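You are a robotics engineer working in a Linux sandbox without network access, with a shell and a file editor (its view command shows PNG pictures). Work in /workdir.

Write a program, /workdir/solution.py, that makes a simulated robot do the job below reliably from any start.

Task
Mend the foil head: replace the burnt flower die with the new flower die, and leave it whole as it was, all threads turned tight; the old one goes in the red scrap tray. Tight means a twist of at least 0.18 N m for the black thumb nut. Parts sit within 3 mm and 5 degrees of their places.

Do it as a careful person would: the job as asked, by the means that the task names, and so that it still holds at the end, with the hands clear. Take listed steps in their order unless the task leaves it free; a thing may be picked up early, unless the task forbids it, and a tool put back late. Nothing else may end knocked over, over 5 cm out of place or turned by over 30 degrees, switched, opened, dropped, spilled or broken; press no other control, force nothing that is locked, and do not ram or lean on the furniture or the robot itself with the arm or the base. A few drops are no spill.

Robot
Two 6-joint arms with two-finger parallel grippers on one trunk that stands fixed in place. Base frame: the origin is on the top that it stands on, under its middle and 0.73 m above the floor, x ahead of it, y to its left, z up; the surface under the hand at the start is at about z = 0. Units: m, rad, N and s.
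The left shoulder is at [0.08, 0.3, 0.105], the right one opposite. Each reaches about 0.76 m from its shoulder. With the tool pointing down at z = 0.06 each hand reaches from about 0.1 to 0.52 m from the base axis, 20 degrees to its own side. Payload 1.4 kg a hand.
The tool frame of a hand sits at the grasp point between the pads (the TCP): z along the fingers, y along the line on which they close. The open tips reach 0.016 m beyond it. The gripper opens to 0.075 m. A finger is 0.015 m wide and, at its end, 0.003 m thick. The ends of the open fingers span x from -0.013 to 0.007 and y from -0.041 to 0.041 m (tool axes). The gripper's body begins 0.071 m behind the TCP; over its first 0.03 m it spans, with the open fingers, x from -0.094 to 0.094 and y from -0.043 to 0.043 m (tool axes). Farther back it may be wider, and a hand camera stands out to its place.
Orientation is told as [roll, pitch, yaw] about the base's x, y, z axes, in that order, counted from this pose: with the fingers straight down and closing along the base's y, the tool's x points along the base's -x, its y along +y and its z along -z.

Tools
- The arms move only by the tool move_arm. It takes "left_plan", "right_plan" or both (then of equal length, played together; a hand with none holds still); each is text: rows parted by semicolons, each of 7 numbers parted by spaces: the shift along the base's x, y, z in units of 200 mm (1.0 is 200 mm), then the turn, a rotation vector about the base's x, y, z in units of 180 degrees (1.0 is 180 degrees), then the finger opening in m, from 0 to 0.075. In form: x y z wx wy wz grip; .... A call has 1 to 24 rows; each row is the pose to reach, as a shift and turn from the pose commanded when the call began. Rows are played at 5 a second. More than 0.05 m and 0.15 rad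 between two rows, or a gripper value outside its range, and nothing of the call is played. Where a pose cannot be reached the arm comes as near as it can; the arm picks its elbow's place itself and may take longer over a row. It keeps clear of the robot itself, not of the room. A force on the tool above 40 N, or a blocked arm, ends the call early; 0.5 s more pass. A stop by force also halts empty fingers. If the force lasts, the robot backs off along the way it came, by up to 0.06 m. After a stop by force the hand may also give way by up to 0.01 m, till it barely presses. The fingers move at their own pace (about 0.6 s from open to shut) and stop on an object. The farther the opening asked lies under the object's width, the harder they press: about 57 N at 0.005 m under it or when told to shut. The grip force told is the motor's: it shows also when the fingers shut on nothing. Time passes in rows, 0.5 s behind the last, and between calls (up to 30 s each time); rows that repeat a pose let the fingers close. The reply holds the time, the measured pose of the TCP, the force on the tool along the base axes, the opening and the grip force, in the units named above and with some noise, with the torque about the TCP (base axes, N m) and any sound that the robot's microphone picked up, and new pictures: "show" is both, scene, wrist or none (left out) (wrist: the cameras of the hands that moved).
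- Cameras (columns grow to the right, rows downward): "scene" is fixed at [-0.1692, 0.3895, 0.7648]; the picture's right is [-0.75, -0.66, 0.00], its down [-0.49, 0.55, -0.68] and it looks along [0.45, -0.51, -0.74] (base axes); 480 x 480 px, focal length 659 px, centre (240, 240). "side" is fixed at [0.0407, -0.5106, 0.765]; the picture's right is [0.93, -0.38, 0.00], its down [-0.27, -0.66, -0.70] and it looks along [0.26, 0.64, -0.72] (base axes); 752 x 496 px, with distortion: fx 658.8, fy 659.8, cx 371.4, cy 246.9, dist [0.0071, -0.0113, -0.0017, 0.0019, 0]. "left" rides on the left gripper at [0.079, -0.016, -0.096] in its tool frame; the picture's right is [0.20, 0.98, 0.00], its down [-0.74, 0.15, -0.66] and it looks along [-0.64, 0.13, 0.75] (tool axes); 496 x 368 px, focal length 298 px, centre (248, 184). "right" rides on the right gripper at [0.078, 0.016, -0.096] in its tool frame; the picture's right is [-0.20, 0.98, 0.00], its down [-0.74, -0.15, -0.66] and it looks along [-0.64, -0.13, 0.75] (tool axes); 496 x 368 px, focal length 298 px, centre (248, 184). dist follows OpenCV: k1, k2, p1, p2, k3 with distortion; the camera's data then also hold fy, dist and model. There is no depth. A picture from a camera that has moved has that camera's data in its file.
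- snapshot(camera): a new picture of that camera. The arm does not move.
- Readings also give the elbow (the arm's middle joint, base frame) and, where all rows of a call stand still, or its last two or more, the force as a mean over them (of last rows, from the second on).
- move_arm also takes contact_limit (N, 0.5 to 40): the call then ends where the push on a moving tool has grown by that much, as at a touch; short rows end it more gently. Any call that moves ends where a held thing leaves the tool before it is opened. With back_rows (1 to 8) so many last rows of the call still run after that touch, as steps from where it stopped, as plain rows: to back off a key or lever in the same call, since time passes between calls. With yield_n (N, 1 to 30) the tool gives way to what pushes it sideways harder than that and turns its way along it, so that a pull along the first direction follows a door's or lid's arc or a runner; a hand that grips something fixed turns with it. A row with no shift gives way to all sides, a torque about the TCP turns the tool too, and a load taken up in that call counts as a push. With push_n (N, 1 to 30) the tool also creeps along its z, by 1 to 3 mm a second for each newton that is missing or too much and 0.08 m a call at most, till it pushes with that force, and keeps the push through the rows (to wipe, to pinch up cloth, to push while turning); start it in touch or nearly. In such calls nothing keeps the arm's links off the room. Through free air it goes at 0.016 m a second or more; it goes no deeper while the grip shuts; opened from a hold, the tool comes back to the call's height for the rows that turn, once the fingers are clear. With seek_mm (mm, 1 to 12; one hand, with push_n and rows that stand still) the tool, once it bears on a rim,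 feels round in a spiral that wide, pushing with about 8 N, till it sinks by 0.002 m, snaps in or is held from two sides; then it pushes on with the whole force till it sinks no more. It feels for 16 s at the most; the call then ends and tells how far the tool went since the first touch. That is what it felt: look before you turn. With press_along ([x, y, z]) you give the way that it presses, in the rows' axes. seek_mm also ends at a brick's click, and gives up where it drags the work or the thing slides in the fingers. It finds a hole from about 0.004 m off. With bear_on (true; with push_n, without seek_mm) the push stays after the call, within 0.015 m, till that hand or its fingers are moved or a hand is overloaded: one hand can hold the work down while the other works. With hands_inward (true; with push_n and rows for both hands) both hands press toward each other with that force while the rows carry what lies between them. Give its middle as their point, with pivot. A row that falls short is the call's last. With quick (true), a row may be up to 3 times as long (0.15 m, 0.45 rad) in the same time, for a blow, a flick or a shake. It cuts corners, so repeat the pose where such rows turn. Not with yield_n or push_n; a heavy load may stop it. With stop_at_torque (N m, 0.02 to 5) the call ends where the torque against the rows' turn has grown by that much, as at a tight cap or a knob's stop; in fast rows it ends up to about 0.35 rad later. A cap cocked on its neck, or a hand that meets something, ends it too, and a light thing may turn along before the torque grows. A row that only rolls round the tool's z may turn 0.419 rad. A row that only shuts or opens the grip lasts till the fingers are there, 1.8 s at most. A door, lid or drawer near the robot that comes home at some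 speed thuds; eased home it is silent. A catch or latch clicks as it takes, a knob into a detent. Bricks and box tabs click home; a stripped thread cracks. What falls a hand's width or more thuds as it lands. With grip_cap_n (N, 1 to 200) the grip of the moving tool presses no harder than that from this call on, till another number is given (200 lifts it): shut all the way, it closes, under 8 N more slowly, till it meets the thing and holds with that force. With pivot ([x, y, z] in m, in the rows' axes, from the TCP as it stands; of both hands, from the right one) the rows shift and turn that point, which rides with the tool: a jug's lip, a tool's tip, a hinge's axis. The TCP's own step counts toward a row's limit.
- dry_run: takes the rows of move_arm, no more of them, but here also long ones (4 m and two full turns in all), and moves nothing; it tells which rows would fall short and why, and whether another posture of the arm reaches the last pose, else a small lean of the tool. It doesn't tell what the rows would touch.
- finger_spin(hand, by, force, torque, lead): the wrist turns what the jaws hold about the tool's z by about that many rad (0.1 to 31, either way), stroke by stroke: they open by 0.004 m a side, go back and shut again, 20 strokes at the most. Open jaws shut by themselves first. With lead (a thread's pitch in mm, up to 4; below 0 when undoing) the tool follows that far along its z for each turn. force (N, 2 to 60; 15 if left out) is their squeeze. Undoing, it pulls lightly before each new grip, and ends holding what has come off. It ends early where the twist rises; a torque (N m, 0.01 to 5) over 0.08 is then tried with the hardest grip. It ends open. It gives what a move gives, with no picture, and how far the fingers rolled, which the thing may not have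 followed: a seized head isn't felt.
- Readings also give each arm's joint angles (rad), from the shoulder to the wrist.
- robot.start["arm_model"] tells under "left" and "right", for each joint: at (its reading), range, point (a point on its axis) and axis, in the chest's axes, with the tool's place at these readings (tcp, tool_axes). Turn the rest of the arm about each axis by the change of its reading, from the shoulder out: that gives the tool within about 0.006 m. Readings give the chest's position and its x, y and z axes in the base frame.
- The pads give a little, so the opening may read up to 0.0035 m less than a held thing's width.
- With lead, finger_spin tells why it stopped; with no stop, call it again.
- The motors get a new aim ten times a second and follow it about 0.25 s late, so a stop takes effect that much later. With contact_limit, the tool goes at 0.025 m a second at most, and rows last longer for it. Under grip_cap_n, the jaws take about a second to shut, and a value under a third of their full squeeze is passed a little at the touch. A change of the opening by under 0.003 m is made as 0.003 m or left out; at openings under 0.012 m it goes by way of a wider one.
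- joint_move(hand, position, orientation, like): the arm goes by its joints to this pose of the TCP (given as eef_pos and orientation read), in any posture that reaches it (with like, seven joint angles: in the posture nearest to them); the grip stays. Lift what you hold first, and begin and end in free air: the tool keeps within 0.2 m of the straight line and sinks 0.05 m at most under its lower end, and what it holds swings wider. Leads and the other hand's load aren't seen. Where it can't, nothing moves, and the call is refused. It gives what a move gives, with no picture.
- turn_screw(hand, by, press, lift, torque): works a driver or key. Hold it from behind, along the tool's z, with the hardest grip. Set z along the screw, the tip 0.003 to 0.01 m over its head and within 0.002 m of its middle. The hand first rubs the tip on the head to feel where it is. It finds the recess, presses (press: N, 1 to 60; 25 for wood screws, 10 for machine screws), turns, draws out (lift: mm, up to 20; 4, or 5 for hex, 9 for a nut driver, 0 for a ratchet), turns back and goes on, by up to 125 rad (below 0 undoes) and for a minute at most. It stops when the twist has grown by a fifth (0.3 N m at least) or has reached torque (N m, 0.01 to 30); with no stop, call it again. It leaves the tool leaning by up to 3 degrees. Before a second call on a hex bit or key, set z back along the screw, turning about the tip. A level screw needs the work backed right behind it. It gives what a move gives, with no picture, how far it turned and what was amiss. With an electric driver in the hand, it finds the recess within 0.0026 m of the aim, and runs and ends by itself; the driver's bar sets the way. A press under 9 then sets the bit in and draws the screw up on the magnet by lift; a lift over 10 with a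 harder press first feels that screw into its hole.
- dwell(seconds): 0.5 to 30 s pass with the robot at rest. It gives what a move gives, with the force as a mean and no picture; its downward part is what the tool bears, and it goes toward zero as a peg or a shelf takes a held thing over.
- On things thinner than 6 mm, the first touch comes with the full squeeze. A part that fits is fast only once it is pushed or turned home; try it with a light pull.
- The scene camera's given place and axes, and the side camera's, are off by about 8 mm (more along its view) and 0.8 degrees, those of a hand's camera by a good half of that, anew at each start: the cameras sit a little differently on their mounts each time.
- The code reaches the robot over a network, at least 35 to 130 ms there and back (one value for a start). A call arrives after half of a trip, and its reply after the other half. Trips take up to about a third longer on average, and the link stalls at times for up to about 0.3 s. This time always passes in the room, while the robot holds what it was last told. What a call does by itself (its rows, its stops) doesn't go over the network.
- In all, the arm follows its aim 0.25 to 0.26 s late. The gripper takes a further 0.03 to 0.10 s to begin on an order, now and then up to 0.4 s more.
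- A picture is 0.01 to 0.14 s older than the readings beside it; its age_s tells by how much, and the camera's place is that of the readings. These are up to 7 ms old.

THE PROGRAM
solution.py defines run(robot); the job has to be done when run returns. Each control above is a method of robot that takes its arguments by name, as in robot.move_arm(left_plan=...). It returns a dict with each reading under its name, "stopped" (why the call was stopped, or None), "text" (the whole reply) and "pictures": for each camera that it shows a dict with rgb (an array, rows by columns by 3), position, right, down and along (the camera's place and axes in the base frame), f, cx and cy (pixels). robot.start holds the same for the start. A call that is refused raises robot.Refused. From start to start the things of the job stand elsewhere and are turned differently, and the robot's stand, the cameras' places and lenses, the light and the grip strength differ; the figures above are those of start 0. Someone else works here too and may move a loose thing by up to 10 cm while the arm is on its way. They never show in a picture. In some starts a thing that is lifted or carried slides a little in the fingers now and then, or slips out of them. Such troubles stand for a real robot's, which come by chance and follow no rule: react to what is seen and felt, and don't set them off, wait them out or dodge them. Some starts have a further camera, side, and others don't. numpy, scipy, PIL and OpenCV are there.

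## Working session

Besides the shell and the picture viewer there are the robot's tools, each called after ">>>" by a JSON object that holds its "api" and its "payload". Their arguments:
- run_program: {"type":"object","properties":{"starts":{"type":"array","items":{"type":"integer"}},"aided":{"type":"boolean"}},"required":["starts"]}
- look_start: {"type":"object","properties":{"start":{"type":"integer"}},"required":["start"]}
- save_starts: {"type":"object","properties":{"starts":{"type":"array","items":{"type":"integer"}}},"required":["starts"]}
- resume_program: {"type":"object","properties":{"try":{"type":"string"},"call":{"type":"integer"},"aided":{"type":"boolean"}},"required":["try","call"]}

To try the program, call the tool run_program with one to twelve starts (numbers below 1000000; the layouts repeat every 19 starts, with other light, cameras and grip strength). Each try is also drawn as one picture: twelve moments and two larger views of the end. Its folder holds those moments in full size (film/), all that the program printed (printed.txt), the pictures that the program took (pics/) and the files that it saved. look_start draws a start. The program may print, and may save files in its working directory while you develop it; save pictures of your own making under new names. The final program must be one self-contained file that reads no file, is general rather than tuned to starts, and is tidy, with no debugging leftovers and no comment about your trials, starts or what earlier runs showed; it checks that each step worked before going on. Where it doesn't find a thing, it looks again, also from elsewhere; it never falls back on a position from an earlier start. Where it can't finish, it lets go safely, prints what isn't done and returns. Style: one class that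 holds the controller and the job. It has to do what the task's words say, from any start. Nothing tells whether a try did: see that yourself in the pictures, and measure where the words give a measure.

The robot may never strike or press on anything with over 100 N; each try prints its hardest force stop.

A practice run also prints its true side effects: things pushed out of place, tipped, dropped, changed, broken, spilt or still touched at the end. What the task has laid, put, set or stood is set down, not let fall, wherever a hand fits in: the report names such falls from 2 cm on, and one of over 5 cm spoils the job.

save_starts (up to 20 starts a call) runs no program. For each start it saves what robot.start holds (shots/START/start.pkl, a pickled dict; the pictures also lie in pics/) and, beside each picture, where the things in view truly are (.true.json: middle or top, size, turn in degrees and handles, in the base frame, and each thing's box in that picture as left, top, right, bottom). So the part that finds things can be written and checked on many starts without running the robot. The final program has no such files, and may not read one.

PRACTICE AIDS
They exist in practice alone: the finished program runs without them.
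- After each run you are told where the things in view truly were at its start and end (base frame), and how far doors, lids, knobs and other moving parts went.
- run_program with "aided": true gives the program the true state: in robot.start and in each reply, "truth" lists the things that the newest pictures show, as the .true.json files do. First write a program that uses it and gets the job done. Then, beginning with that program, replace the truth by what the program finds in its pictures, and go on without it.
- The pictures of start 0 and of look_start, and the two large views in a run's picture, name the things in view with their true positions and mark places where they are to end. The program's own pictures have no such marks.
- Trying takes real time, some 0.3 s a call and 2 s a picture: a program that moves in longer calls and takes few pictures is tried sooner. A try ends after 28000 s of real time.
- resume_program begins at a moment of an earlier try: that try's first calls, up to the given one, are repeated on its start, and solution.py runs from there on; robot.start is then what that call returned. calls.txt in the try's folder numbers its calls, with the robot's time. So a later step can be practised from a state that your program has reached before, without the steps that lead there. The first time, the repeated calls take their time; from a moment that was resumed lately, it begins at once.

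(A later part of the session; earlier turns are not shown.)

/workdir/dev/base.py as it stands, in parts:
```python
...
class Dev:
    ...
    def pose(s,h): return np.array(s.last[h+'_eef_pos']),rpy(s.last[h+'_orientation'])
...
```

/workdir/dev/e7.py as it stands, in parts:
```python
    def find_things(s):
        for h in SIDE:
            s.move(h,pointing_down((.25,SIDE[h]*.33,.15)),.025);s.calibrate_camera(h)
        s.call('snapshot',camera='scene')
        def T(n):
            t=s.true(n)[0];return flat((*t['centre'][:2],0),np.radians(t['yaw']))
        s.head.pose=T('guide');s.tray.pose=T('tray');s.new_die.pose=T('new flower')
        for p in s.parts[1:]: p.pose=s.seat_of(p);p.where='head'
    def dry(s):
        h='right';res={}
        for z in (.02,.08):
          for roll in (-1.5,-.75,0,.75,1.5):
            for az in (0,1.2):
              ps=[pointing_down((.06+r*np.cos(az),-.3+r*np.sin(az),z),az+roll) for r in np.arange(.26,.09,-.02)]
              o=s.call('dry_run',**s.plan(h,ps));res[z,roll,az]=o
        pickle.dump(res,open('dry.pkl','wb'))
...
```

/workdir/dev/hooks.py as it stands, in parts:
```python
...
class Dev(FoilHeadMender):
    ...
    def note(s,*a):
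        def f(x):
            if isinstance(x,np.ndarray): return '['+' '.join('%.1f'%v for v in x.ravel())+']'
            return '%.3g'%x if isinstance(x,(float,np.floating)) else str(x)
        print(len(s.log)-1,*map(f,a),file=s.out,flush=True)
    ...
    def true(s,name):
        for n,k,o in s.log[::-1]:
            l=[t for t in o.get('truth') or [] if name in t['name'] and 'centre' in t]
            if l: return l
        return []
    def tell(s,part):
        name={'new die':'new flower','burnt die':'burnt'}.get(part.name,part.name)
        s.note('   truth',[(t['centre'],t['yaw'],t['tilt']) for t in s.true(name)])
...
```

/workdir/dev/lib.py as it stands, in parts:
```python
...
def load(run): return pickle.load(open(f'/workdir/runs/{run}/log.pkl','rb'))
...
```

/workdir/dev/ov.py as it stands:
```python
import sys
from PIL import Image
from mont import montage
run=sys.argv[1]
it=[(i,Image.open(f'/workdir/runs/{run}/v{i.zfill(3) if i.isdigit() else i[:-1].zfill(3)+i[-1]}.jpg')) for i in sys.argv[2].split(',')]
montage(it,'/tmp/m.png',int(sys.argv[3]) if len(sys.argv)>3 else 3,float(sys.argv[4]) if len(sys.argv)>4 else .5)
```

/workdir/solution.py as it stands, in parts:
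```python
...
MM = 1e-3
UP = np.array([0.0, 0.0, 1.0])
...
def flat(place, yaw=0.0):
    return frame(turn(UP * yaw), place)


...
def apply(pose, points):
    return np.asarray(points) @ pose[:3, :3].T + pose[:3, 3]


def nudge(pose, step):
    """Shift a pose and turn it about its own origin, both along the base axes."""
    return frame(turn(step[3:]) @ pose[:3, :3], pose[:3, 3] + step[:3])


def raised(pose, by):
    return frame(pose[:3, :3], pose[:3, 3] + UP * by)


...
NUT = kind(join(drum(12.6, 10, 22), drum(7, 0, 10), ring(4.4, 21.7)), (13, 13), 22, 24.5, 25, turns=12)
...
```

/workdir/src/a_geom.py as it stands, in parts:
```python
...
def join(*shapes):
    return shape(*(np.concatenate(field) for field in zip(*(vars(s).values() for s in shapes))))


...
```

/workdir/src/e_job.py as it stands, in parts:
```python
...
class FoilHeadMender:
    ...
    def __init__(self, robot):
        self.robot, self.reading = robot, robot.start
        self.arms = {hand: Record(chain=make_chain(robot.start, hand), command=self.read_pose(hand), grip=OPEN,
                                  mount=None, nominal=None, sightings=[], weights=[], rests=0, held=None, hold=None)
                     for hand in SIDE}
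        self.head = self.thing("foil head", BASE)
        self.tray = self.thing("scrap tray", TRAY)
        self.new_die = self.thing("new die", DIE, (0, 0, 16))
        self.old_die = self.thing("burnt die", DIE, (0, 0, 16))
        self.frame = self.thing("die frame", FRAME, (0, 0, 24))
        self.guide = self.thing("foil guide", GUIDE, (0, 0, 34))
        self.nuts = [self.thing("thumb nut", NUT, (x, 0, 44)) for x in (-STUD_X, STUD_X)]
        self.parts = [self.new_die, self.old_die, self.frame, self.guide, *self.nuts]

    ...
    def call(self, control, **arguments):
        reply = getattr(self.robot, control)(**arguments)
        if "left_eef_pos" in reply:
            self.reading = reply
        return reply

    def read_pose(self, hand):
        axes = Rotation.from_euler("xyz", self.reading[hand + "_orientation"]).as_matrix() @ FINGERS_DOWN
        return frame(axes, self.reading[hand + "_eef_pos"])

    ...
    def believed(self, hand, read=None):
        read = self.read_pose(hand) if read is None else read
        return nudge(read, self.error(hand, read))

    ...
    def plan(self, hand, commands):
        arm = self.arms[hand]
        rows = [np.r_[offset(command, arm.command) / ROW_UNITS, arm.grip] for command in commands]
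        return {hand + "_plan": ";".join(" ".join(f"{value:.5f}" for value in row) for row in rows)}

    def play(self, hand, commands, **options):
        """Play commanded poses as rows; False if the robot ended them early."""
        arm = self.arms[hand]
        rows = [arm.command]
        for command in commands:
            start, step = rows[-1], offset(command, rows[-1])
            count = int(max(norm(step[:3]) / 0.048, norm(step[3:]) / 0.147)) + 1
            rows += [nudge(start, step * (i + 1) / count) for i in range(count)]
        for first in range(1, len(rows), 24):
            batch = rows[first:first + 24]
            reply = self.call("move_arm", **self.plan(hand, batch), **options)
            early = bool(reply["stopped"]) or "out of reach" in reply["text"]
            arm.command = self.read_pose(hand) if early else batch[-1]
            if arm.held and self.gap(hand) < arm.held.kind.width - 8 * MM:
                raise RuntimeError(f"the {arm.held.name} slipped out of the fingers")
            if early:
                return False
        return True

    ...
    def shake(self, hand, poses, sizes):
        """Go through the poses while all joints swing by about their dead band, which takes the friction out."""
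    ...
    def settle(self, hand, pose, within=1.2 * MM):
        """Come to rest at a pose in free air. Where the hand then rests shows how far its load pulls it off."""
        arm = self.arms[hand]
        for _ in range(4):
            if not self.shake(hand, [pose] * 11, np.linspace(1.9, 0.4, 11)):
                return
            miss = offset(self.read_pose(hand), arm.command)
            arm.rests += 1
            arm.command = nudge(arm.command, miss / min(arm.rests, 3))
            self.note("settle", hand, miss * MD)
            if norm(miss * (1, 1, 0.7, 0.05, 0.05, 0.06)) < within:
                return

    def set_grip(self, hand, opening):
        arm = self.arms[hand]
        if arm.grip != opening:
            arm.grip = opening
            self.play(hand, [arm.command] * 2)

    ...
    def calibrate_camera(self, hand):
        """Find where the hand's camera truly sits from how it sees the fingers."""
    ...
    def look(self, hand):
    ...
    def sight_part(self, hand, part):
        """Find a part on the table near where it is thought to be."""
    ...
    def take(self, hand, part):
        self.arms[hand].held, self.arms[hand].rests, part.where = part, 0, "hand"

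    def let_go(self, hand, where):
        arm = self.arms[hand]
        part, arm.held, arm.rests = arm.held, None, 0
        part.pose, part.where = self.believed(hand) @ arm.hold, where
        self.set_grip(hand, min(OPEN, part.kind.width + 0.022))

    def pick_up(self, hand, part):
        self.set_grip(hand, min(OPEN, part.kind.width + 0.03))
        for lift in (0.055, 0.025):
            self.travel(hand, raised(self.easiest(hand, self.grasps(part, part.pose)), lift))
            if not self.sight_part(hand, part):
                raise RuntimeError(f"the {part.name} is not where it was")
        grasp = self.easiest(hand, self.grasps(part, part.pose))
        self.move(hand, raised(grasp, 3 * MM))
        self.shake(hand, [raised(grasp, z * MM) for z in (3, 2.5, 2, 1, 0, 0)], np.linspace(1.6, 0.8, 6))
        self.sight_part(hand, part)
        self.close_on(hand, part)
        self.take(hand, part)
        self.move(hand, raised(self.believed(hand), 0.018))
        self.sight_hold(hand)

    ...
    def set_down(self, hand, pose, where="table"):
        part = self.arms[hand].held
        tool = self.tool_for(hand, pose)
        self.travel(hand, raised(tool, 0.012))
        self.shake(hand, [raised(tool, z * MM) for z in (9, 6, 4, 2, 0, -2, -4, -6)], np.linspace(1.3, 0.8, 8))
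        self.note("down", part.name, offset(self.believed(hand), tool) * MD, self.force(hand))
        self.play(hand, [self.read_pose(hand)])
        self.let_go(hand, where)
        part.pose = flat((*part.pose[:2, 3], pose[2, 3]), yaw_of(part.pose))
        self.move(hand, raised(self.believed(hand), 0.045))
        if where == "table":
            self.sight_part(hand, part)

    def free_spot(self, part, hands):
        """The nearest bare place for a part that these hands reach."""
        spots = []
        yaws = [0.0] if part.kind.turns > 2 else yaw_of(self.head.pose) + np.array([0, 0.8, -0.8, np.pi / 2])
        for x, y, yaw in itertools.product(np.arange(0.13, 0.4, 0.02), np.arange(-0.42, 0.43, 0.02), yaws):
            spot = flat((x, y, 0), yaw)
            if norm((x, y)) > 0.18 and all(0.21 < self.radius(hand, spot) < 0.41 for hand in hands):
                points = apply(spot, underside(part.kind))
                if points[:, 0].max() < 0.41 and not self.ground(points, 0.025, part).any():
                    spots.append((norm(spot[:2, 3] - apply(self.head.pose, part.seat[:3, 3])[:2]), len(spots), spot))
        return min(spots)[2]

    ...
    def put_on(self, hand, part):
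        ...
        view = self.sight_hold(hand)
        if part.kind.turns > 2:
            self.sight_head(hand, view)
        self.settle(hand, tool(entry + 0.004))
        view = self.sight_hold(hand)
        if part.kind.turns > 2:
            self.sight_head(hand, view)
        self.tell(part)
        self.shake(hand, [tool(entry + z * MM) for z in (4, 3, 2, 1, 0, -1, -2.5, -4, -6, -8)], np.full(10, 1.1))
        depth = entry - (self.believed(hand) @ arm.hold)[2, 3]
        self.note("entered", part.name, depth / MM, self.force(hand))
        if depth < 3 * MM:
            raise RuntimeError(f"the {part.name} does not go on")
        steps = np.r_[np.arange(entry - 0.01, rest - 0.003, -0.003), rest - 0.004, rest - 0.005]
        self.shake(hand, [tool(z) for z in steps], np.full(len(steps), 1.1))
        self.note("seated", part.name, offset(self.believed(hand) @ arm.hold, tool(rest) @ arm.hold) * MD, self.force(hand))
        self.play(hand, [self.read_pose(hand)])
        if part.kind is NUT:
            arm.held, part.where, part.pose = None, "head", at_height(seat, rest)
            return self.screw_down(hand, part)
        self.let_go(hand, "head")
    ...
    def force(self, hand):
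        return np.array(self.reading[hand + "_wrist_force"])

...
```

```bash
cd /workdir && grep -n -B7 -A2 '  !' runs/014_start0/notes.txt | tail -n 24 | cut -c1-260; echo; grep -n -B8 -A2 'left the tool' runs/013_start2/notes.txt | cut -c1-260; python3 - <<'E'
import pickle,numpy as np
log=pickle.load(open(f'/workdir/runs/014_start0/log.pkl','rb'))
for n,k,o in log[-4:]:
    print(n,o.get('t'),o.get('left_eef_pos'),o.get('left_finger_gap'),o.get('left_finger_force'),o.get('left_wrist_force'))
print(log[-1][2]['text'][:900])
E
```

```text
110-241 travel left [310.0 20.0 92.0] top 92 miss [-1.8 0.8 -5.2 0.8 0.8 0.2]
111-242 head left 0.74 448 [-0.3 -1.1 -0.5 -0.3 -0.1 -0.1]
112-243 travel left [310.0 20.0 77.0] top 97.1 miss [1.2 -1.8 -6.0 0.2 0.2 -0.4]
113-244 head left 0.758 456 [-0.0 -0.5 -0.1 -0.2 0.4 -0.1]
114-246 settle left [0.5 0.1 1.3 -0.0 -0.1 0.2]
115-247 head left 0.766 452 [0.1 0.5 0.0 -0.1 0.1 0.0]
116-248 closed die frame 57.5 [-0.3 0.5 0.2 0.0 0.2 0.0]
117:249   ! move_arm left stopped in row 11 (left hand): the held thing left the tool; the commanded pose is now the measured one []
118-249 Traceback (most recent call last):
119-  File "solution.py", line 1038, in run

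93-218 travel right [310.0 -80.0 89.5] top 101 miss [1.2 -0.1 -0.8 0.3 -1.1 0.0]
94-219 head right 0.716 610 [-1.3 -0.0 -0.2 0.1 -0.1 0.1]
95-221 settle right [-0.2 0.5 -1.7 -0.4 0.9 0.4]
96-222 settle right [0.2 0.2 1.6 0.3 -0.3 -0.1]
97-223 head right 0.697 589 [-0.1 -0.8 -0.1 0.1 -0.3 0.1]
98-224 closed foil guide 51.7 [-0.1 -0.5 0.0 0.0 0.2 -0.2]
99-225 lifted right t 521 [310.5 -79.9 88.2] yaw 89.9 tilt [-0.2 0.0] F [1.6 0.5 -2.6] gap 51.7 54.2
100-226 hold foil guide 0.792 231 [0.5 0.2 -0.5 -0.5 0.4 -0.0] [0.3 0.2 21.5]
101:227   ! move_arm right stopped in row 9 (right hand): the held thing left the tool; the commanded pose is now the measured one []
102-227 Traceback (most recent call last):
103-  File "solution.py", line 1035, in run
move_arm 581.2 [0.3096, 0.0169, 0.0429] 0.0743 0.1 [0.4, -1.5, 0.2]
snapshot None None None None None
move_arm 583.2 [0.3093, 0.0174, 0.0431] 0.0575 56.7 [-0.9, 0.6, 0.5]
move_arm 585.9 [0.3098, 0.0174, 0.0792] 0.0 43.8 [-0.8, -0.2, -2.6]
t: 585.9
left_eef_pos: [0.3098, 0.0174, 0.0792]
left_orientation: [-0.038, -0.049, -1.572]
left_wrist_force: [-0.8, -0.2, -2.6]
left_torque: [-0.02, -0.03, 0.06]
left_finger_gap: 0.0
left_finger_force: 43.8
left_joint angles: [0.894, 0.539, 0.0, 1.314, 1.276, 1.51, -0.679]
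left_elbow: [0.1571, 0.179, 0.3319]
right_eef_pos: [0.2549, -0.3295, 0.1496]
right_orientation: [0.031, -0.056, 0.068]
right_wrist_force: [-0.6, 0.0, 1.2]
right_torque: [-0.08, -0.03, 0.0]
right_finger_gap: 0.0465
right_finger_force: 0.0
right_joint angles: [-0.14, -0.161, 0.0, 1.868, 1.388, 1.529, -0.208]
right_elbow: [0.038, -0.297, 0.3661]
left joints allow a turn about the tool's z of: [1.396, -2.793]
chest position: [-0.0001, -0.0001, 0.1051]
chest axes: [[1.0, 0.0, 0.0], [0.0, 1.0, 0.0], [0.0, 0.0, 1.0]]
stopped in row 11 (left hand): the held thing left the tool; the commanded pose is now the measured one
```

View /workdir/runs/014_start0/film.png

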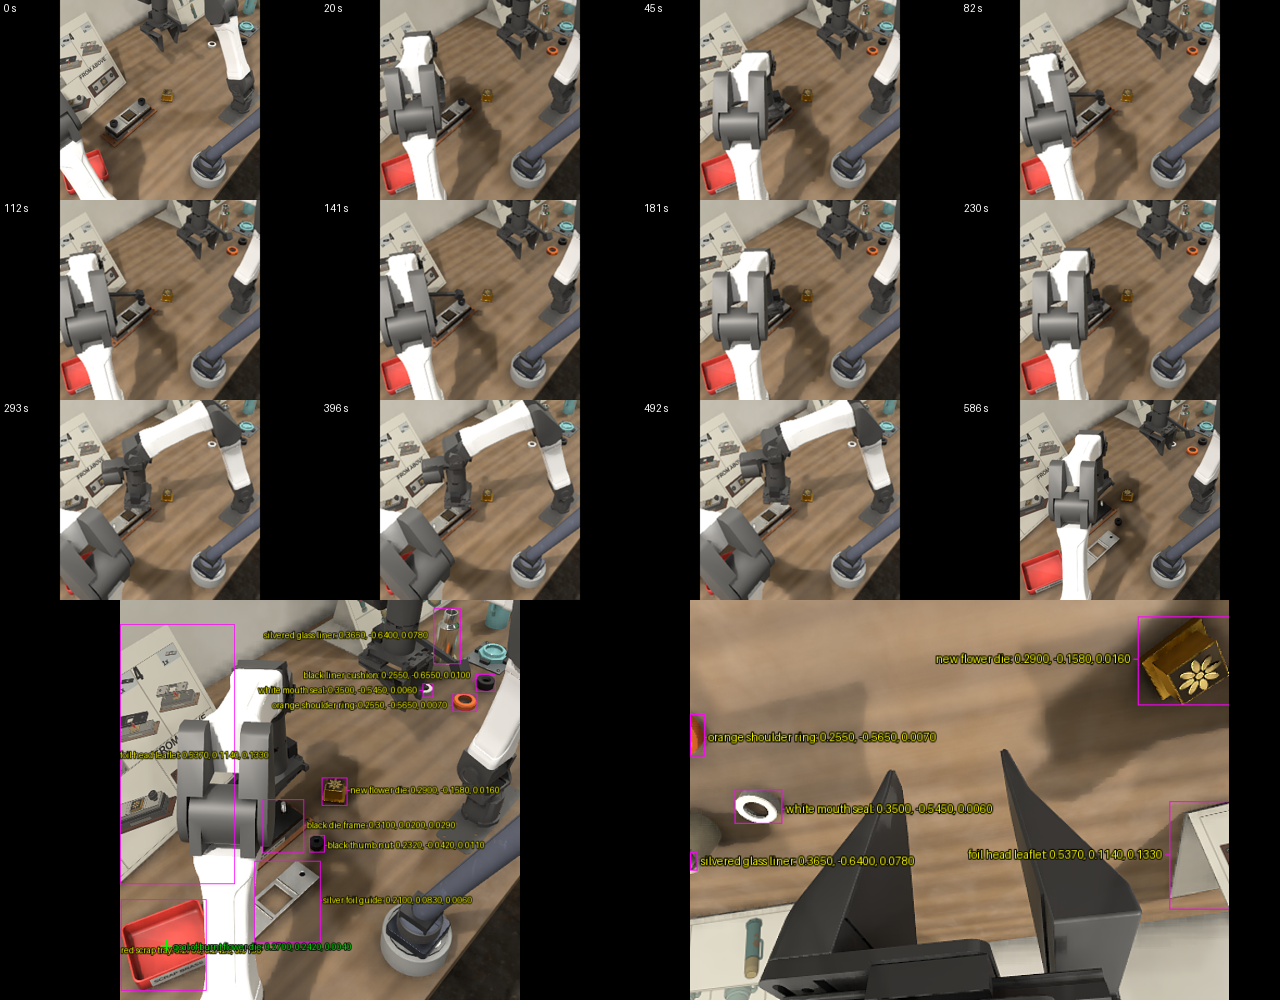

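```bash
cd /workdir && cp -r src src_v1 && python3 - <<'E'
import re
s=open('src/e_job.py').read()
s=s.replace("mount=None, nominal=None, sightings=[], weights=[], rests=0, held=None, hold=None)","mount=None, nominal=None, sightings=[], weights=[], rests=0, held=None, hold=None,\n                                  trim=np.zeros(6), bare_trim=np.zeros(6))")
s=s.replace("arm.command = self.read_pose(hand) if early else batch[-1]","arm.command = nudge(self.read_pose(hand), -arm.trim) if early else batch[-1]")
s=s.replace("""            arm.command = nudge(arm.command, miss / min(arm.rests, 3))
""","""            self.retrim(hand, arm.trim - miss / min(arm.rests, 3))
""")
s=s.replace("""    def set_grip(self, hand, opening):""","""    def retrim(self, hand, trim):
        arm = self.arms[hand]
        arm.command, arm.trim = nudge(arm.command, arm.trim - trim), trim

    def set_grip(self, hand, opening):""")
s=s.replace("""        self.arms[hand].held, self.arms[hand].rests, part.where = part, 0, "hand"
""","""        arm = self.arms[hand]
        arm.held, arm.rests, arm.bare_trim, part.where = part, 0, arm.trim, "hand"
        self.retrim(hand, arm.trim + np.r_[UP * (0 if part.kind is NUT else 3 * MM), 0, 0, 0])

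    def relax(self, hand):
        self.retrim(hand, self.arms[hand].bare_trim)
        self.play(hand, [self.read_pose(hand)])
""")
s=s.replace("""        self.play(hand, [self.read_pose(hand)])
        self.let_go(hand, where)""","""        self.relax(hand)
        self.let_go(hand, where)""")
s=s.replace("""        self.play(hand, [self.read_pose(hand)])
        if part.kind is NUT:""","""        self.relax(hand)
        if part.kind is NUT:""")
s=s.replace("""        self.shake(hand, [raised(grasp, z * MM) for z in (3, 2.5, 2, 1, 0, 0)], np.linspace(1.6, 0.8, 6))
""","""        self.settle(hand, raised(grasp, 3 * MM), 2 * MM)
        self.shake(hand, [raised(grasp, z * MM) for z in (2, 1, 0, -1, -1)], np.linspace(1.3, 0.8, 5))
""")
s=s.replace("""            if not self.sight_part(hand, part):
                raise RuntimeError(f"the {part.name} is not where it was")
        grasp""","""            if not self.sight_part(hand, part):
                self.locate(part)
                return self.pick_up(hand, part)
        grasp""")
s=s.replace("if norm((x, y)) > 0.18 and","if norm((x, y)) > 0.16 and x <= self.head.pose[0, 3] and")
s=s.replace("""points[:, 0].max() < 0.41 and""","""points[:, 0].max() < self.head.pose[0, 3] + 0.03 and""")
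s=s.replace("""spots.append((norm(spot[:2, 3] - apply(self.head.pose, part.seat[:3, 3])[:2]), len(spots), spot))""","""spots.append((norm(spot[:2, 3] - apply(self.head.pose, part.seat[:3, 3])[:2]) + 0.2 * (len(hands) == 1 and abs(points[:, 1]).min() < 0.06), len(spots), spot))""")
s=s.replace("""(4, 3, 2, 1, 0, -1, -2.5, -4, -6, -8)], np.full(10, 1.1))""","""(4, 3, 2, 1, 0, -1, -2.5, -4, -6, -8, -9, -10)], np.full(12, 1.1))""")
s=s.replace("""        self.note("entered", part.name, depth / MM, self.force(hand))
""","""        self.note("entered", part.name, depth / MM, self.force(hand))
        self.look(hand); self.tell(part)
""")
open('src/e_job.py','w').write(s)
s=open('dev/e7.py').read()
s=s.replace("    def dry(s):","""    def locate(s,part):
        s.call('snapshot',camera='scene')
        name={'new die':'new flower','burnt die':'burnt'}.get(part.name,part.name)
        t=min(s.true(name),key=lambda t:norm(np.array(t['centre'][:2])-part.pose[:2,3]));part.pose=flat((*t['centre'][:2],0),np.radians(t['yaw']));s.note('relocated',part.name)
    def dry(s):""")
s=s.replace("s.calibrate_camera(h)","s.calibrate_camera(h);s.settle(h,s.believed(h));s.arms[h].trim=np.zeros(6)")
open('dev/e7.py','w').write(s)
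E
cat > mk.sh <<'E'
#!/bin/bash
cd /workdir && cat src/[a-h]_*.py dev/hooks.py dev/${1:-e7}.py > solution.py && python3 -c "import ast;ast.parse(open('solution.py').read())"
E
chmod +x mk.sh; ./mk.sh
```

```text
(no output)
```

>>> {"api": "run_program", "payload": {"starts": [10,17,13,4], "aided": true}}

```text
start 10: the program ran to its end; ended at 509 s after 200 calls; force stops 0; side effects: none; picture: runs/015_start10/film.png
truly, at the start (base frame, m): new flower die middle [0.208, -0.187, 0.016], turned 3.0 degrees; black die frame middle [0.26, 0.02, 0.029], turned -90.0 degrees; silver foil guide middle [0.26, 0.02, 0.04], turned -90.0 degrees; black thumb nut middle [0.26, 0.084, 0.055], turned -90.0 degrees; black thumb nut middle [0.26, -0.044, 0.055], turned -90.0 degrees; burnt flower die middle [0.26, 0.02, 0.032], turned -90.0 degrees; scrap top [0.253, 0.255, 0.004], turned -74.0 degrees; red scrap tray middle [0.253, 0.255, 0.015], turned -74.0 degrees; foil head leaflet middle [0.562, 0.152, 0.133], turned -92.0 degrees; white mouth seal middle [0.3, -0.545, 0.006], turned 90.0 degrees; orange shoulder ring middle [0.205, -0.565, 0.007], turned 90.0 degrees; silvered glass liner middle [0.315, -0.64, 0.078], turned 90.0 degrees; black liner cushion middle [0.205, -0.655, 0.01], turned 90.0 degrees
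truly, at the end (base frame, m): new flower die middle [0.208, -0.187, 0.016], turned 3.0 degrees; black die frame middle [0.26, 0.02, 0.029], turned -90.0 degrees; silver foil guide middle [0.26, 0.02, 0.04], turned -90.0 degrees; black thumb nut middle [0.174, 0.082, 0.011], turned -89.0 degrees; black thumb nut middle [0.169, -0.084, 0.011], turned -54.0 degrees; burnt flower die middle [0.26, 0.02, 0.032], turned -90.0 degrees; scrap top [0.253, 0.255, 0.004], turned -74.0 degrees; red scrap tray middle [0.253, 0.255, 0.015], turned -74.0 degrees; white mouth seal middle [0.3, -0.545, 0.006], turned 90.0 degrees; orange shoulder ring middle [0.205, -0.565, 0.007], turned 90.0 degrees; silvered glass liner middle [0.315, -0.64, 0.078], turned 90.0 degrees; black liner cushion middle [0.205, -0.655, 0.01], turned 90.0 degrees; foil head leaflet middle [0.562, 0.152, 0.133], turned -92.0 degrees
py", line 964, in mend
    spot = self.free_spot(part, [hand])
  File "solution.py", line 818, in free_spot
    return min(spots)[2]
           ~~~^^^^^^^
ValueError: min() iterable argument is empty

start 17: the program ran to its end; ended at 612 s after 254 calls; force stops 0; side effects: dh die old is still touched; picture: runs/015_start17/film.png
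truly, at the start (base frame, m): new flower die middle [0.198, -0.213, 0.016], turned -85.0 degrees; black die frame middle [0.26, -0.03, 0.029], turned -90.0 degrees; silver foil guide middle [0.26, -0.03, 0.04], turned -90.0 degrees; black thumb nut middle [0.26, 0.034, 0.055], turned -90.0 degrees; black thumb nut middle [0.26, -0.094, 0.055], turned -90.0 degrees; burnt flower die middle [0.26, -0.03, 0.032], turned -90.0 degrees; scrap top [0.269, 0.221, 0.004], turned -85.0 degrees; red scrap tray middle [0.269, 0.221, 0.015], turned -85.0 degrees; white mouth seal middle [0.3, -0.595, 0.006], turned 90.0 degrees; foil head leaflet middle [0.489, -0.03, 0.133], turned -105.0 degrees; orange shoulder ring middle [0.205, -0.615, 0.007], turned 90.0 degrees; silvered glass liner middle [0.315, -0.69, 0.078], turned 90.0 degrees; black liner cushion middle [0.205, -0.705, 0.01], turned 90.0 degrees
truly, at the end (base frame, m): new flower die middle [0.198, -0.213, 0.016], turned -85.0 degrees; black die frame middle [0.252, -0.391, 0.005], turned 90.0 degrees; silver foil guide middle [0.171, 0.016, 0.006], turned -90.0 degrees; black thumb nut middle [0.247, 0.123, 0.011], turned -45.0 degrees; black thumb nut middle [0.169, -0.107, 0.011], turned -45.0 degrees; burnt flower die middle [0.263, -0.026, 0.082], turned -90.0 degrees; scrap top [0.269, 0.221, 0.004], turned -85.0 degrees; red scrap tray middle [0.269, 0.221, 0.015], turned -85.0 degrees; foil head leaflet middle [0.489, -0.03, 0.133], turned -105.0 degrees
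E))
                        ~~~~~~~~~~~~~~^^^^^^^^^^^^^^^^^^^^
  File "solution.py", line 818, in free_spot
    return min(spots)[2]
           ~~~^^^^^^^
ValueError: min() iterable argument is empty

start 13: the program ran to its end; ended at 1359 s after 596 calls; force stops 0; side effects: none; picture: runs/015_start13/film.png
truly, at the start (base frame, m): new flower die middle [0.163, 0.147, 0.016], turned -36.0 degrees; black die frame middle [0.31, 0.07, 0.029], turned -90.0 degrees; silver foil guide middle [0.31, 0.07, 0.04], turned -90.0 degrees; black thumb nut middle [0.31, 0.134, 0.055], turned -90.0 degrees; black thumb nut middle [0.31, 0.006, 0.055], turned -90.0 degrees; burnt flower die middle [0.31, 0.07, 0.032], turned -90.0 degrees; scrap top [0.241, 0.268, 0.004], turned -65.0 degrees; red scrap tray middle [0.241, 0.268, 0.015], turned -65.0 degrees; white mouth seal middle [0.35, -0.495, 0.006], turned 90.0 degrees; foil head leaflet middle [0.485, 0.066, 0.133], turned -90.0 degrees; orange shoulder ring middle [0.255, -0.515, 0.007], turned 90.0 degrees
truly, at the end (base frame, m): new flower die middle [0.31, 0.07, 0.032], turned 0.0 degrees; black die frame middle [0.31, 0.071, 0.029], turned -90.0 degrees; silver foil guide middle [0.31, 0.07, 0.04], turned -90.0 degrees; black thumb nut middle [0.31, 0.134, 0.055], turned -14.0 degrees; black thumb nut middle [0.31, 0.006, 0.055], turned -46.0 degrees; burnt flower die middle [0.239, 0.265, 0.02], turned -65.0 degrees; scrap top [0.241, 0.268, 0.004], turned -65.0 degrees; red scrap tray middle [0.241, 0.268, 0.015], turned -65.0 degrees; orange shoulder ring middle [0.255, -0.515, 0.007], turned 90.0 degrees; white mouth seal middle [0.35, -0.495, 0.006], turned 90.0 degrees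; silvered glass liner middle [0.365, -0.59, 0.078], turned 90.0 degrees; foil head leaflet middle [0.485, 0.066, 0.133], turned -90.0 degrees

start 4: the program ran to its end; ended at 31 s after 12 calls; force stops 0; side effects: none; picture: runs/015_start4/film.png
truly, at the start (base frame, m): new flower die middle [0.121, -0.015, 0.016], turned -20.0 degrees; black die frame middle [0.31, 0.22, 0.029], turned -90.0 degrees; silver foil guide middle [0.31, 0.22, 0.04], turned -90.0 degrees; black thumb nut middle [0.31, 0.284, 0.055], turned -90.0 degrees; black thumb nut middle [0.31, 0.156, 0.055], turned -90.0 degrees; burnt flower die middle [0.31, 0.22, 0.032], turned -90.0 degrees; scrap top [0.222, 0.396, 0.004], turned -114.0 degrees; white mouth seal middle [0.35, -0.345, 0.006], turned 90.0 degrees; silvered glass liner middle [0.365, -0.44, 0.078], turned 90.0 degrees; orange shoulder ring middle [0.255, -0.365, 0.007], turned 90.0 degrees; foil head leaflet middle [0.534, 0.117, 0.133], turned -95.0 degrees; red scrap tray middle [0.222, 0.396, 0.015], turned -114.0 degrees; black liner cushion middle [0.255, -0.455, 0.01], turned 90.0 degrees
truly, at the end (base frame, m): new flower die middle [0.121, -0.015, 0.016], turned -20.0 degrees; black die frame middle [0.31, 0.22, 0.029], turned -90.0 degrees; silver foil guide middle [0.31, 0.22, 0.04], turned -90.0 degrees; black thumb nut middle [0.31, 0.284, 0.055], turned -90.0 degrees; black thumb nut middle [0.31, 0.156, 0.055], turned -90.0 degrees; burnt flower die middle [0.31, 0.22, 0.032], turned -90.0 degrees; scrap top [0.222, 0.396, 0.004], turned -114.0 degrees; orange shoulder ring middle [0.255, -0.365, 0.007], turned 90.0 degrees; red scrap tray middle [0.222, 0.396, 0.015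], turned -114.0 degrees; white mouth seal middle [0.35, -0.345, 0.006], turned 90.0 degrees; silvered glass liner middle [0.365, -0.44, 0.078], turned 90.0 degrees; black liner cushion middle [0.255, -0.455, 0.01], turned 90.0 degrees; foil head leaflet middle [0.534, 0.117, 0.133], turned -95.0 degrees; flask foot middle [0.3, -0.57, 0.016], turned -90.0 degrees
~~~~~~~~~~~^^^^^^^^^^^^^^^^^^^^^^^^^^^^^^^^^^^^^^^^^^^^^^^^
  File "solution.py", line 842, in approach
    raise RuntimeError("the head cannot be made out")
RuntimeError: the head cannot be made out
```

```bash
cd /workdir && n=$(grep -n "closed new die" runs/015_start13/notes.txt | cut -d: -f1); tail -n +$n runs/015_start13/notes.txt | grep -v "travel\|part \|closed thumb" | cut -c1-150 | sed 's/   truth/T/' | awk 'NR<=112'; echo; tail -n 22 runs/015_start4/notes.txt | head -9 | cut -c1-200
```

```text
277 closed new die 31.9 [0.1 0.1 0.0 -0.0 0.0 0.0]
279 hold new die 0.777 208 [-0.2 0.2 -0.1 0.2 1.6 -0.1] [-0.5 0.2 29.7]
281 hold new die 0.795 208 [0.3 -0.2 -0.7 0.1 -0.4 -0.0] [-0.2 0.1 29.0]
281 head left 0.8 567 [0.2 -0.2 -0.7 -0.2 0.3 -0.1]
282 settle left [-0.0 0.3 -5.3 0.7 0.3 -0.1]
283 settle left [0.1 1.0 1.7 0.2 -0.3 -0.1]
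284 settle left [0.3 0.3 1.0 -0.0 -0.0 0.1]
285 hold new die 0.811 208 [0.3 -0.2 -1.3 0.1 -1.4 0.1] [0.1 -0.1 27.7]
285 head left 0.786 565 [-0.1 0.4 -0.7 0.0 0.2 -0.0]
285 T [([0.309, 0.07, 0.045], 0.0, 1)]
287 entered new die 6.99 [-1.5 0.8 -3.1]
288 T [([0.31, 0.07, 0.032], -1.0, 0)]
289 seated new die [0.2 -0.6 0.5 -0.1 -0.4 -0.0] [1.2 0.0 -0.2]
293 head left 0.825 852 [0.8 0.7 -0.4 -0.1 0.0 0.1]
293 T [([0.31, 0.07, 0.032], 0.0, 0)]
300 settle left [-0.1 0.9 -1.0 0.2 0.3 -0.3]
303 closed die frame 57.6 [-0.3 0.3 0.2 0.1 0.0 -0.0]
305 hold die frame 0.745 181 [-1.4 -0.0 -1.1 0.3 -0.1 0.3] [-1.2 -0.0 17.7]
307 hold die frame 0.762 182 [0.2 0.0 -0.2 -0.0 0.0 -0.0] [-1.0 0.0 17.5]
308 settle left [-0.6 -1.8 -2.9 0.4 0.6 0.0]
309 settle left [-0.8 -0.3 1.5 -0.2 -0.1 0.0]
310 settle left [0.4 0.2 0.9 -0.1 -0.1 0.0]
311 hold die frame 0.755 182 [-0.1 0.0 0.1 0.1 -0.2 0.0] [-1.1 0.0 17.6]
311 T [([0.311, 0.07, 0.069], -90.0, 1)]
313 entered die frame 7.5 [0.2 -0.4 -1.4]
314 T [([0.31, 0.07, 0.057], -90.0, 1)]
316 seated die frame [-0.9 0.5 1.1 -0.6 0.0 0.0] [-0.2 -0.4 -0.8]
320 head left 0.788 459 [-0.1 -0.1 -0.9 -0.4 -0.6 -0.1]
320 T [([0.31, 0.071, 0.029], -90.0, 0)]
327 settle left [-0.3 -0.6 1.4 0.4 0.1 0.1]
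330 closed foil guide 51.5 [0.1 0.2 -0.1 -0.0 0.0 0.0]
332 hold foil guide 0.793 242 [-0.3 -0.0 -0.3 0.3 1.3 0.1] [-0.9 -0.0 18.3]
335 hold foil guide 0.787 243 [-0.0 0.1 0.2 -0.1 -0.2 0.1] [-0.9 0.1 18.5]
336 settle left [-0.6 -0.6 -3.0 0.2 1.0 -0.2]
337 settle left [-0.1 -0.0 0.9 -0.0 -0.0 0.1]
338 hold foil guide 0.785 243 [-0.0 -0.0 -0.1 0.2 0.1 -0.0] [-0.9 0.0 18.4]
338 T [([0.311, 0.07, 0.071], -90.0, 1)]
340 entered foil guide 7.25 [1.1 -0.4 -1.2]
341 T [([0.31, 0.07, 0.059], -90.0, 1)]
342 seated foil guide [-1.1 -0.6 1.7 -0.5 -0.3 -0.0] [-1.4 1.7 -0.7]
346 head left 0.76 659 [-0.6 -0.2 -0.2 -0.1 -0.7 -0.2]
346 T [([0.31, 0.07, 0.04], -90.0, 0)]
353 settle left [0.4 -0.9 -0.4 -0.0 0.0 -0.2]
358 hold thumb nut 0.919 36 [-0.6 0.1 0.3 -0.0 -0.5 0.0] [-0.1 0.1 25.6]
360 hold thumb nut 0.889 37 [0.4 0.2 0.3 0.1 3.7 -0.0] [0.3 0.3 25.9]
360 head left 0.787 451 [-1.2 -0.4 1.6 0.1 0.1 -0.0]
361 settle left [-0.3 0.5 -2.3 0.4 0.3 0.2]
362 settle left [-0.4 -0.3 0.5 0.1 -0.1 -0.2]
363 hold thumb nut 0.909 37 [0.1 -0.0 -0.0 0.0 0.3 -0.0] [0.4 0.2 25.9]
363 head left 0.765 426 [0.1 0.2 0.4 0.2 0.1 0.0]
363 T [([0.309, 0.133, 0.076], 7.0, 3), ([0.212, -0.078, 0.011], -107.0, 0)]
365 entered thumb nut 8.1 [0.5 1.6 -0.7]
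366 T [([0.31, 0.134, 0.064], 7.0, 3), ([0.212, -0.078, 0.011], -107.0, 0)]
367 seated thumb nut [0.9 1.1 -0.8 0.4 -0.3 0.2] [2.4 -1.2 2.6]
370 stroke False -1.41 [-7.0 4.0 -1.0] [-0.9 -0.3 -0.5]
371 T [([0.31, 0.134, 0.062], -157.0, 0), ([0.212, -0.078, 0.011], -107.0, 0)]
377 stroke False -1.42 [-8.0 -13.0 1.0] [-0.1 0.5 -0.5]
378 T [([0.31, 0.134, 0.061], 42.0, 0), ([0.212, -0.078, 0.011], -107.0, 0)]
384 stroke False -1.42 [-3.0 -3.0 3.0] [1.4 -0.7 1.1]
385 T [([0.31, 0.134, 0.061], -121.0, 0), ([0.212, -0.078, 0.011], -107.0, 0)]
390 stroke False -1.41 [-6.0 -16.0 2.0] [-0.6 -0.2 -0.3]
391 T [([0.31, 0.134, 0.06], 79.0, 0), ([0.212, -0.078, 0.011], -107.0, 0)]
397 stroke False -1.41 [-15.0 -15.0 1.0] [-0.1 0.5 -0.2]
398 T [([0.31, 0.134, 0.06], -83.0, 0), ([0.212, -0.078, 0.011], -107.0, 0)]
404 stroke False -1.42 [-25.0 -15.0 -4.0] [1.0 1.5 0.6]
405 T [([0.31, 0.134, 0.059], 113.0, 0), ([0.212, -0.078, 0.011], -107.0, 0)]
411 stroke False -1.42 [-16.0 -31.0 -3.0] [-0.2 1.0 -0.7]
412 T [([0.31, 0.134, 0.059], -48.0, 0), ([0.212, -0.078, 0.011], -107.0, 0)]
417 stroke False -1.41 [-21.0 -19.0 -1.0] [0.7 1.0 0.3]
418 T [([0.31, 0.134, 0.058], 150.0, 0), ([0.212, -0.078, 0.011], -107.0, 0)]
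423 stroke False -1.43 [5.0 28.0 0.0] [1.1 0.4 0.2]
424 T [([0.31, 0.134, 0.057], -11.0, 0), ([0.212, -0.078, 0.011], -107.0, 0)]
429 stroke False -1.42 [14.0 20.0 2.0] [0.6 1.4 -0.4]
430 T [([0.31, 0.134, 0.057], -173.0, 0), ([0.212, -0.078, 0.011], -107.0, 0)]
436 stroke False -1.42 [-16.0 -16.0 1.0] [0.7 0.4 0.6]
437 T [([0.31, 0.134, 0.056], 24.0, 0), ([0.212, -0.078, 0.011], -107.0, 0)]
442 stroke False -1.42 [-1.0 -13.0 -1.0] [-1.9 1.3 0.1]
443 T [([0.31, 0.134, 0.056], -137.0, 0), ([0.212, -0.078, 0.011], -107.0, 0)]
448 stroke False -1.42 [-4.0 -1.0 3.0] [1.1 0.7 -0.4]
449 T [([0.31, 0.134, 0.055], 61.0, 0), ([0.212, -0.078, 0.011], -107.0, 0)]
454   ! move_arm left stopped in row 12 (left hand): the torque grew by the amount asked; the commanded pose is now the measured one []
454 stroke True 0.117 [-4.0 6.0 -17.0] [0.6 -0.2 1.1]
455 T [([0.31, 0.134, 0.055], -13.0, 0), ([0.212, -0.078, 0.011], -107.0, 0)]
456 tq 0 0.00602 [18.0 8.0 -16.0]
457 tq -0.03 0.00443 [29.0 3.0 -3.0]
458 tq -0.06 0.00215 [19.0 2.0 19.0]
459 tq -0.09 -0.00477 [37.0 -2.0 20.0]
460 tq -0.12 -0.0288 [37.0 -3.0 29.0]
461 tq -0.15 -0.0555 [37.0 -5.0 34.0]
462 tq 0 -0.0142 [-10.0 4.0 -28.0]
463 tq 0.04 0.03 [-10.0 -1.0 -27.0]
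464 tq 0.08 0.0726 [-1.0 21.0 -21.0]
465 tq 0.12 0.116 [-13.0 0.0 -18.0]
466 tq 0.16 0.154 [-10.0 2.0 -18.0]
467 tq 0.2 0.196 [-12.0 -5.0 -17.0]
468 tq 0.3 0.298 [-13.0 -18.0 -14.0]
469 tq 0 0.0808 [40.0 4.0 25.0]
470 tq -0.03 0.0529 [40.0 -2.0 22.0]
471 tq -0.06 0.027 [34.0 0.0 29.0]
472 tq -0.09 -0.000311 [35.0 -4.0 27.0]
473 tq -0.12 -0.0295 [29.0 -4.0 31.0]
474 T [([0.31, 0.134, 0.055], -14.0, 0), ([0.212, -0.078, 0.011], -107.0, 0)]
483 settle left [-0.1 -0.5 -0.6 -1.6 0.5 1.9]
484 settle left [0.1 -0.8 0.8 -1.2 0.3 1.3]
489 hold thumb nut 0.964 34 [-0.7 0.1 -0.1 0.0 -1.1 0.0] [-0.4 0.1 25.5]
491 hold thumb nut 0.894 36 [0.7 0.1 0.1 0.2 4.2 -0.0] [0.3 0.2 25.6]
491 head left 0.784 961 [-1.6 0.2 1.5 0.2 -0.8 -0.3]
492 settle left [-2.3 0.6 -5.2 0.6 -0.2 0.7]
493 settle left [1.5 -0.2 3.1 -0.4 -0.4 0.0]
494 settle left [1.4 -0.7 1.5 -0.1 -0.2 0.2]
495 settle left [0.5 0.6 -0.5 -0.0 0.2 -0.0]
496 hold thumb nut 0.878 36 [0.5 -0.1 -0.6 0.1 0.3 -0.0] [0.8 0.1 25.0]

11 travel left [310.0 284.0 102.5] top 151 miss [5.7 -0.0 1.9 0.1 -1.3 -0.2]
12 head left 0.495 917 [11.0 -3.7 -2.5 -1.9 -0.8 1.2]
12 Traceback (most recent call last):
  File "solution.py", line 1056, in run
    try: d.mend()
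         ~~~~~~^^
  File "solution.py", line 965, in mend
    self.take_off(hand, part)
    ~~~~~~~~~~~~~^^^^^^^^^^^^
```

```bash
cd /workdir && grep -v "travel\|part \|closed thumb" runs/015_start13/notes.txt | tail -n 27 | cut -c1-130 | sed 's/   truth/T/'; python3 - <<'E'
import pickle
log=pickle.load(open('/workdir/runs/015_start13/log.pkl','rb'))
print([t for t in log[474][2]['truth'] if 'nut' in t['name']][0])
print(log[454][2]['text'][-400:])
E
python3 dev/ov.py 015_start4 8,10,12 3 .5
```

```text
556 T [([0.31, 0.134, 0.055], -14.0, 0), ([0.31, 0.006, 0.056], 9.0, 0)]
560 stroke False -1.39 [-25.0 -44.0 3.0] [0.5 -0.7 -0.5]
561 T [([0.31, 0.134, 0.055], -14.0, 0), ([0.31, 0.006, 0.056], -150.0, 0)]
565 stroke False -1.4 [-17.0 -31.0 2.0] [0.0 0.5 -0.3]
566 T [([0.31, 0.134, 0.055], -14.0, 0), ([0.31, 0.006, 0.055], 48.0, 0)]
571   ! move_arm left stopped in row 14 (left hand): the torque grew by the amount asked; the commanded pose is now the measured o
571 stroke True -0.171 [5.0 14.0 -20.0] [1.2 0.1 0.7]
572 T [([0.31, 0.134, 0.055], -14.0, 0), ([0.31, 0.006, 0.055], -44.0, 0)]
573 tq 0 0.00335 [1.0 13.0 -16.0]
574 tq -0.03 0.00276 [0.0 19.0 4.0]
575 tq -0.06 -0.00224 [1.0 6.0 15.0]
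576 tq -0.09 -0.0108 [14.0 -16.0 34.0]
577 tq -0.12 -0.0328 [12.0 -20.0 38.0]
578 tq -0.15 -0.058 [13.0 -21.0 41.0]
579 tq 0 -0.0238 [-6.0 32.0 -35.0]
580 tq 0.04 0.0193 [-7.0 26.0 -27.0]
581 tq 0.08 0.0566 [-3.0 23.0 -25.0]
582 tq 0.12 0.102 [-4.0 26.0 -20.0]
583 tq 0.16 0.15 [-18.0 30.0 -17.0]
584 tq 0.2 0.188 [-12.0 17.0 -19.0]
585 tq 0.3 0.295 [-30.0 16.0 -15.0]
586 tq 0 0.0738 [14.0 -23.0 29.0]
587 tq -0.03 0.0497 [12.0 -24.0 30.0]
588 tq -0.06 0.0195 [9.0 -21.0 34.0]
589 tq -0.09 -0.00648 [12.0 -25.0 37.0]
590 tq -0.12 -0.0304 [9.0 -29.0 38.0]
591 T [([0.31, 0.134, 0.055], -14.0, 0), ([0.31, 0.006, 0.055], -46.0, 0)]
{'name': 'black thumb nut', 'centre': [0.31, 0.134, 0.055], 'size': [0.026, 0.026, 0.022], 'yaw': -14.0, 'tilt': 0, 'foot_top_z': [0.044, 0.066]}
er_force: 0.0
right_joint angles: [-0.12, -0.164, 0.0, 1.888, 1.381, 1.573, -0.122]
right_elbow: [0.0371, -0.297, 0.366]
left joints allow a turn about the tool's z of: [2.269, -1.92]
chest position: [-0.0002, -0.0001, 0.105]
chest axes: [[1.0, 0.0, 0.0], [0.0, 1.0, 0.0], [0.0, 0.0, 1.0]]
stopped in row 12 (left hand): the torque grew by the amount asked; the commanded pose is now the measured oneTraceback (most recent call last):
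  File "/workdir/dev/ov.py", line 5, in <module>
    it=[(i,Image.open(f'/workdir/runs/{run}/v{i.zfill(3) if i.isdigit() else i[:-1].zfill(3)+i[-1]}.jpg')) for i in sys.argv[2].split(',')]
           ~~~~~~~~~~^^^^^^^^^^^^^^^^^^^^^^^^^^^^^^^^^^^^^^^^^^^^^^^^^^^^^^^^^^^^^^^^^^^^^^^^^^^^^^^^^^^^
    fp = builtins.open(filename, "rb")
FileNotFoundError: [Errno 2] No such file or directory: '/workdir/runs/015_start4/v008.jpg'
```

View /tmp/m.png

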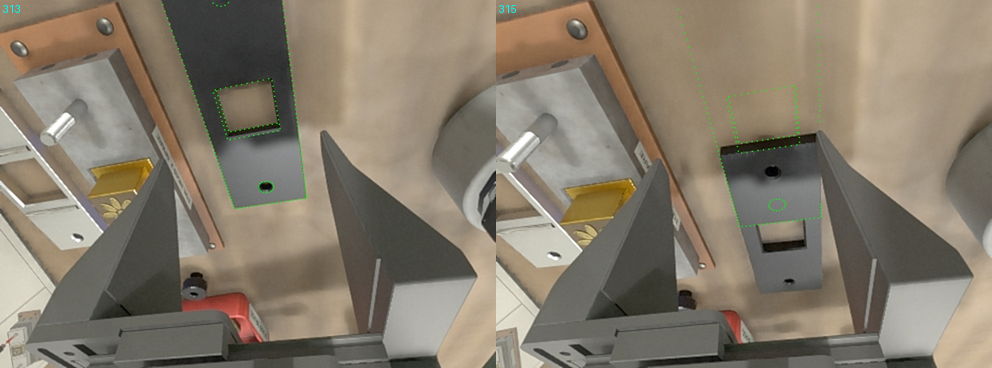

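```bash
cd /workdir && python3 dev/ov.py 015_start4 12 1 .8; head -8 runs/015_start4/notes.txt | cut -c1-200
```

```text
2 mount left 0.958 [9.9 3.5 -0.3]
3 settle left [0.5 0.3 -0.5 0.1 0.2 -0.1]
5 mount right 0.961 [6.7 1.8 -10.6]
6 settle right [-1.8 -0.1 -1.1 -0.0 0.3 -0.0]
7 settle right [1.7 0.5 -0.8 -0.0 0.1 0.1]
8 settle right [0.8 -0.5 0.6 -0.1 -0.3 0.1]
11 travel left [310.0 284.0 102.5] top 151 miss [5.7 -0.0 1.9 0.1 -1.3 -0.2]
12 head left 0.495 917 [11.0 -3.7 -2.5 -1.9 -0.8 1.2]
```

View /tmp/m.png

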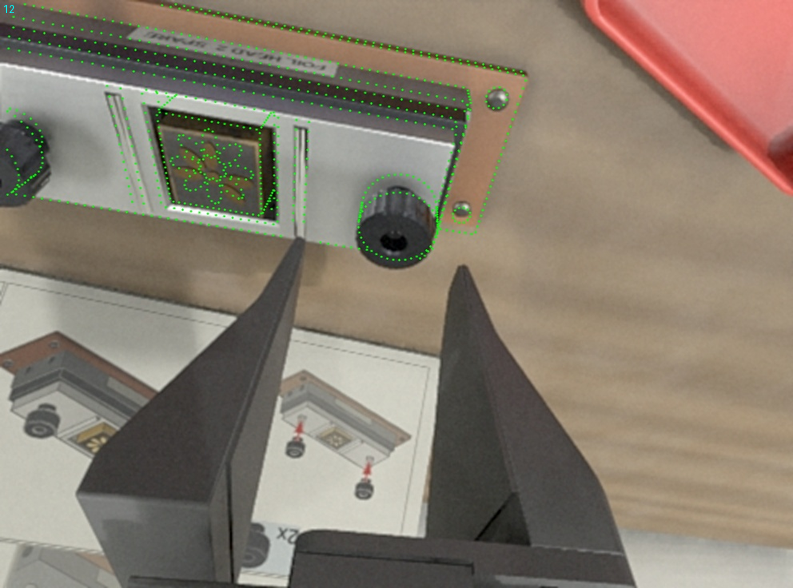

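```bash
cd /workdir && cat > solution.py <<'E'
import numpy as np
def run(robot):
    out=open('notes.txt','w')
    def step(a,g=0.0):
        r=robot.move_arm(left_plan=';'.join([f'0 0 0 0 0 {a/np.pi:.5f} {g}']*4))
        extra=[l for l in r['text'].split('\n') if not l.startswith(('left_','right_','chest','t:','stops so far')) and 'joints allow' not in l]
        p=robot.snapshot(camera='left')
        y=[t['yaw'] for t in p.get('truth',[]) if 'nut' in t['name'] and t['centre'][2]>.04]
        print(a,r['left_orientation'][2],r['left_joint angles'][6],r['left_torque'],r['left_finger_gap'],y,extra,file=out,flush=True)
    for i in range(16): step(-.04)
    for i in range(16): step(.04)
E
```

```text
(no output)
```

>>> {"api": "resume_program", "payload": {"try": "015_start13", "call": 454, "aided": true}}

```text
start 13: the program ran to its end; ended at 1077 s after 64 calls; force stops 0; side effects: dh nut0 is still touched; picture: runs/016_start13/film.png
truly, at the start (base frame, m): new flower die middle [0.163, 0.147, 0.016], turned -36.0 degrees; black die frame middle [0.31, 0.07, 0.029], turned -90.0 degrees; silver foil guide middle [0.31, 0.07, 0.04], turned -90.0 degrees; black thumb nut middle [0.31, 0.134, 0.055], turned -90.0 degrees; black thumb nut middle [0.31, 0.006, 0.055], turned -90.0 degrees; burnt flower die middle [0.31, 0.07, 0.032], turned -90.0 degrees; scrap top [0.241, 0.268, 0.004], turned -65.0 degrees; red scrap tray middle [0.241, 0.268, 0.015], turned -65.0 degrees; white mouth seal middle [0.35, -0.495, 0.006], turned 90.0 degrees; foil head leaflet middle [0.485, 0.066, 0.133], turned -90.0 degrees; orange shoulder ring middle [0.255, -0.515, 0.007], turned 90.0 degrees
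truly, at the end (base frame, m): new flower die middle [0.31, 0.07, 0.032], turned 0.0 degrees; black die frame middle [0.31, 0.071, 0.029], turned -90.0 degrees; silver foil guide middle [0.31, 0.07, 0.04], turned -90.0 degrees; black thumb nut middle [0.31, 0.134, 0.055], turned -17.0 degrees; black thumb nut middle [0.212, -0.078, 0.011], turned -107.0 degrees; burnt flower die middle [0.239, 0.265, 0.02], turned -65.0 degrees; scrap top [0.241, 0.268, 0.004], turned -65.0 degrees; red scrap tray middle [0.241, 0.268, 0.015], turned -65.0 degrees; foil head leaflet middle [0.485, 0.066, 0.133], turned -90.0 degrees; orange shoulder ring middle [0.255, -0.515, 0.007], turned 90.0 degrees; white mouth seal middle [0.35, -0.495, 0.006], turned 90.0 degrees; silvered glass liner middle [0.365, -0.59, 0.078], turned 90.0 degrees
```

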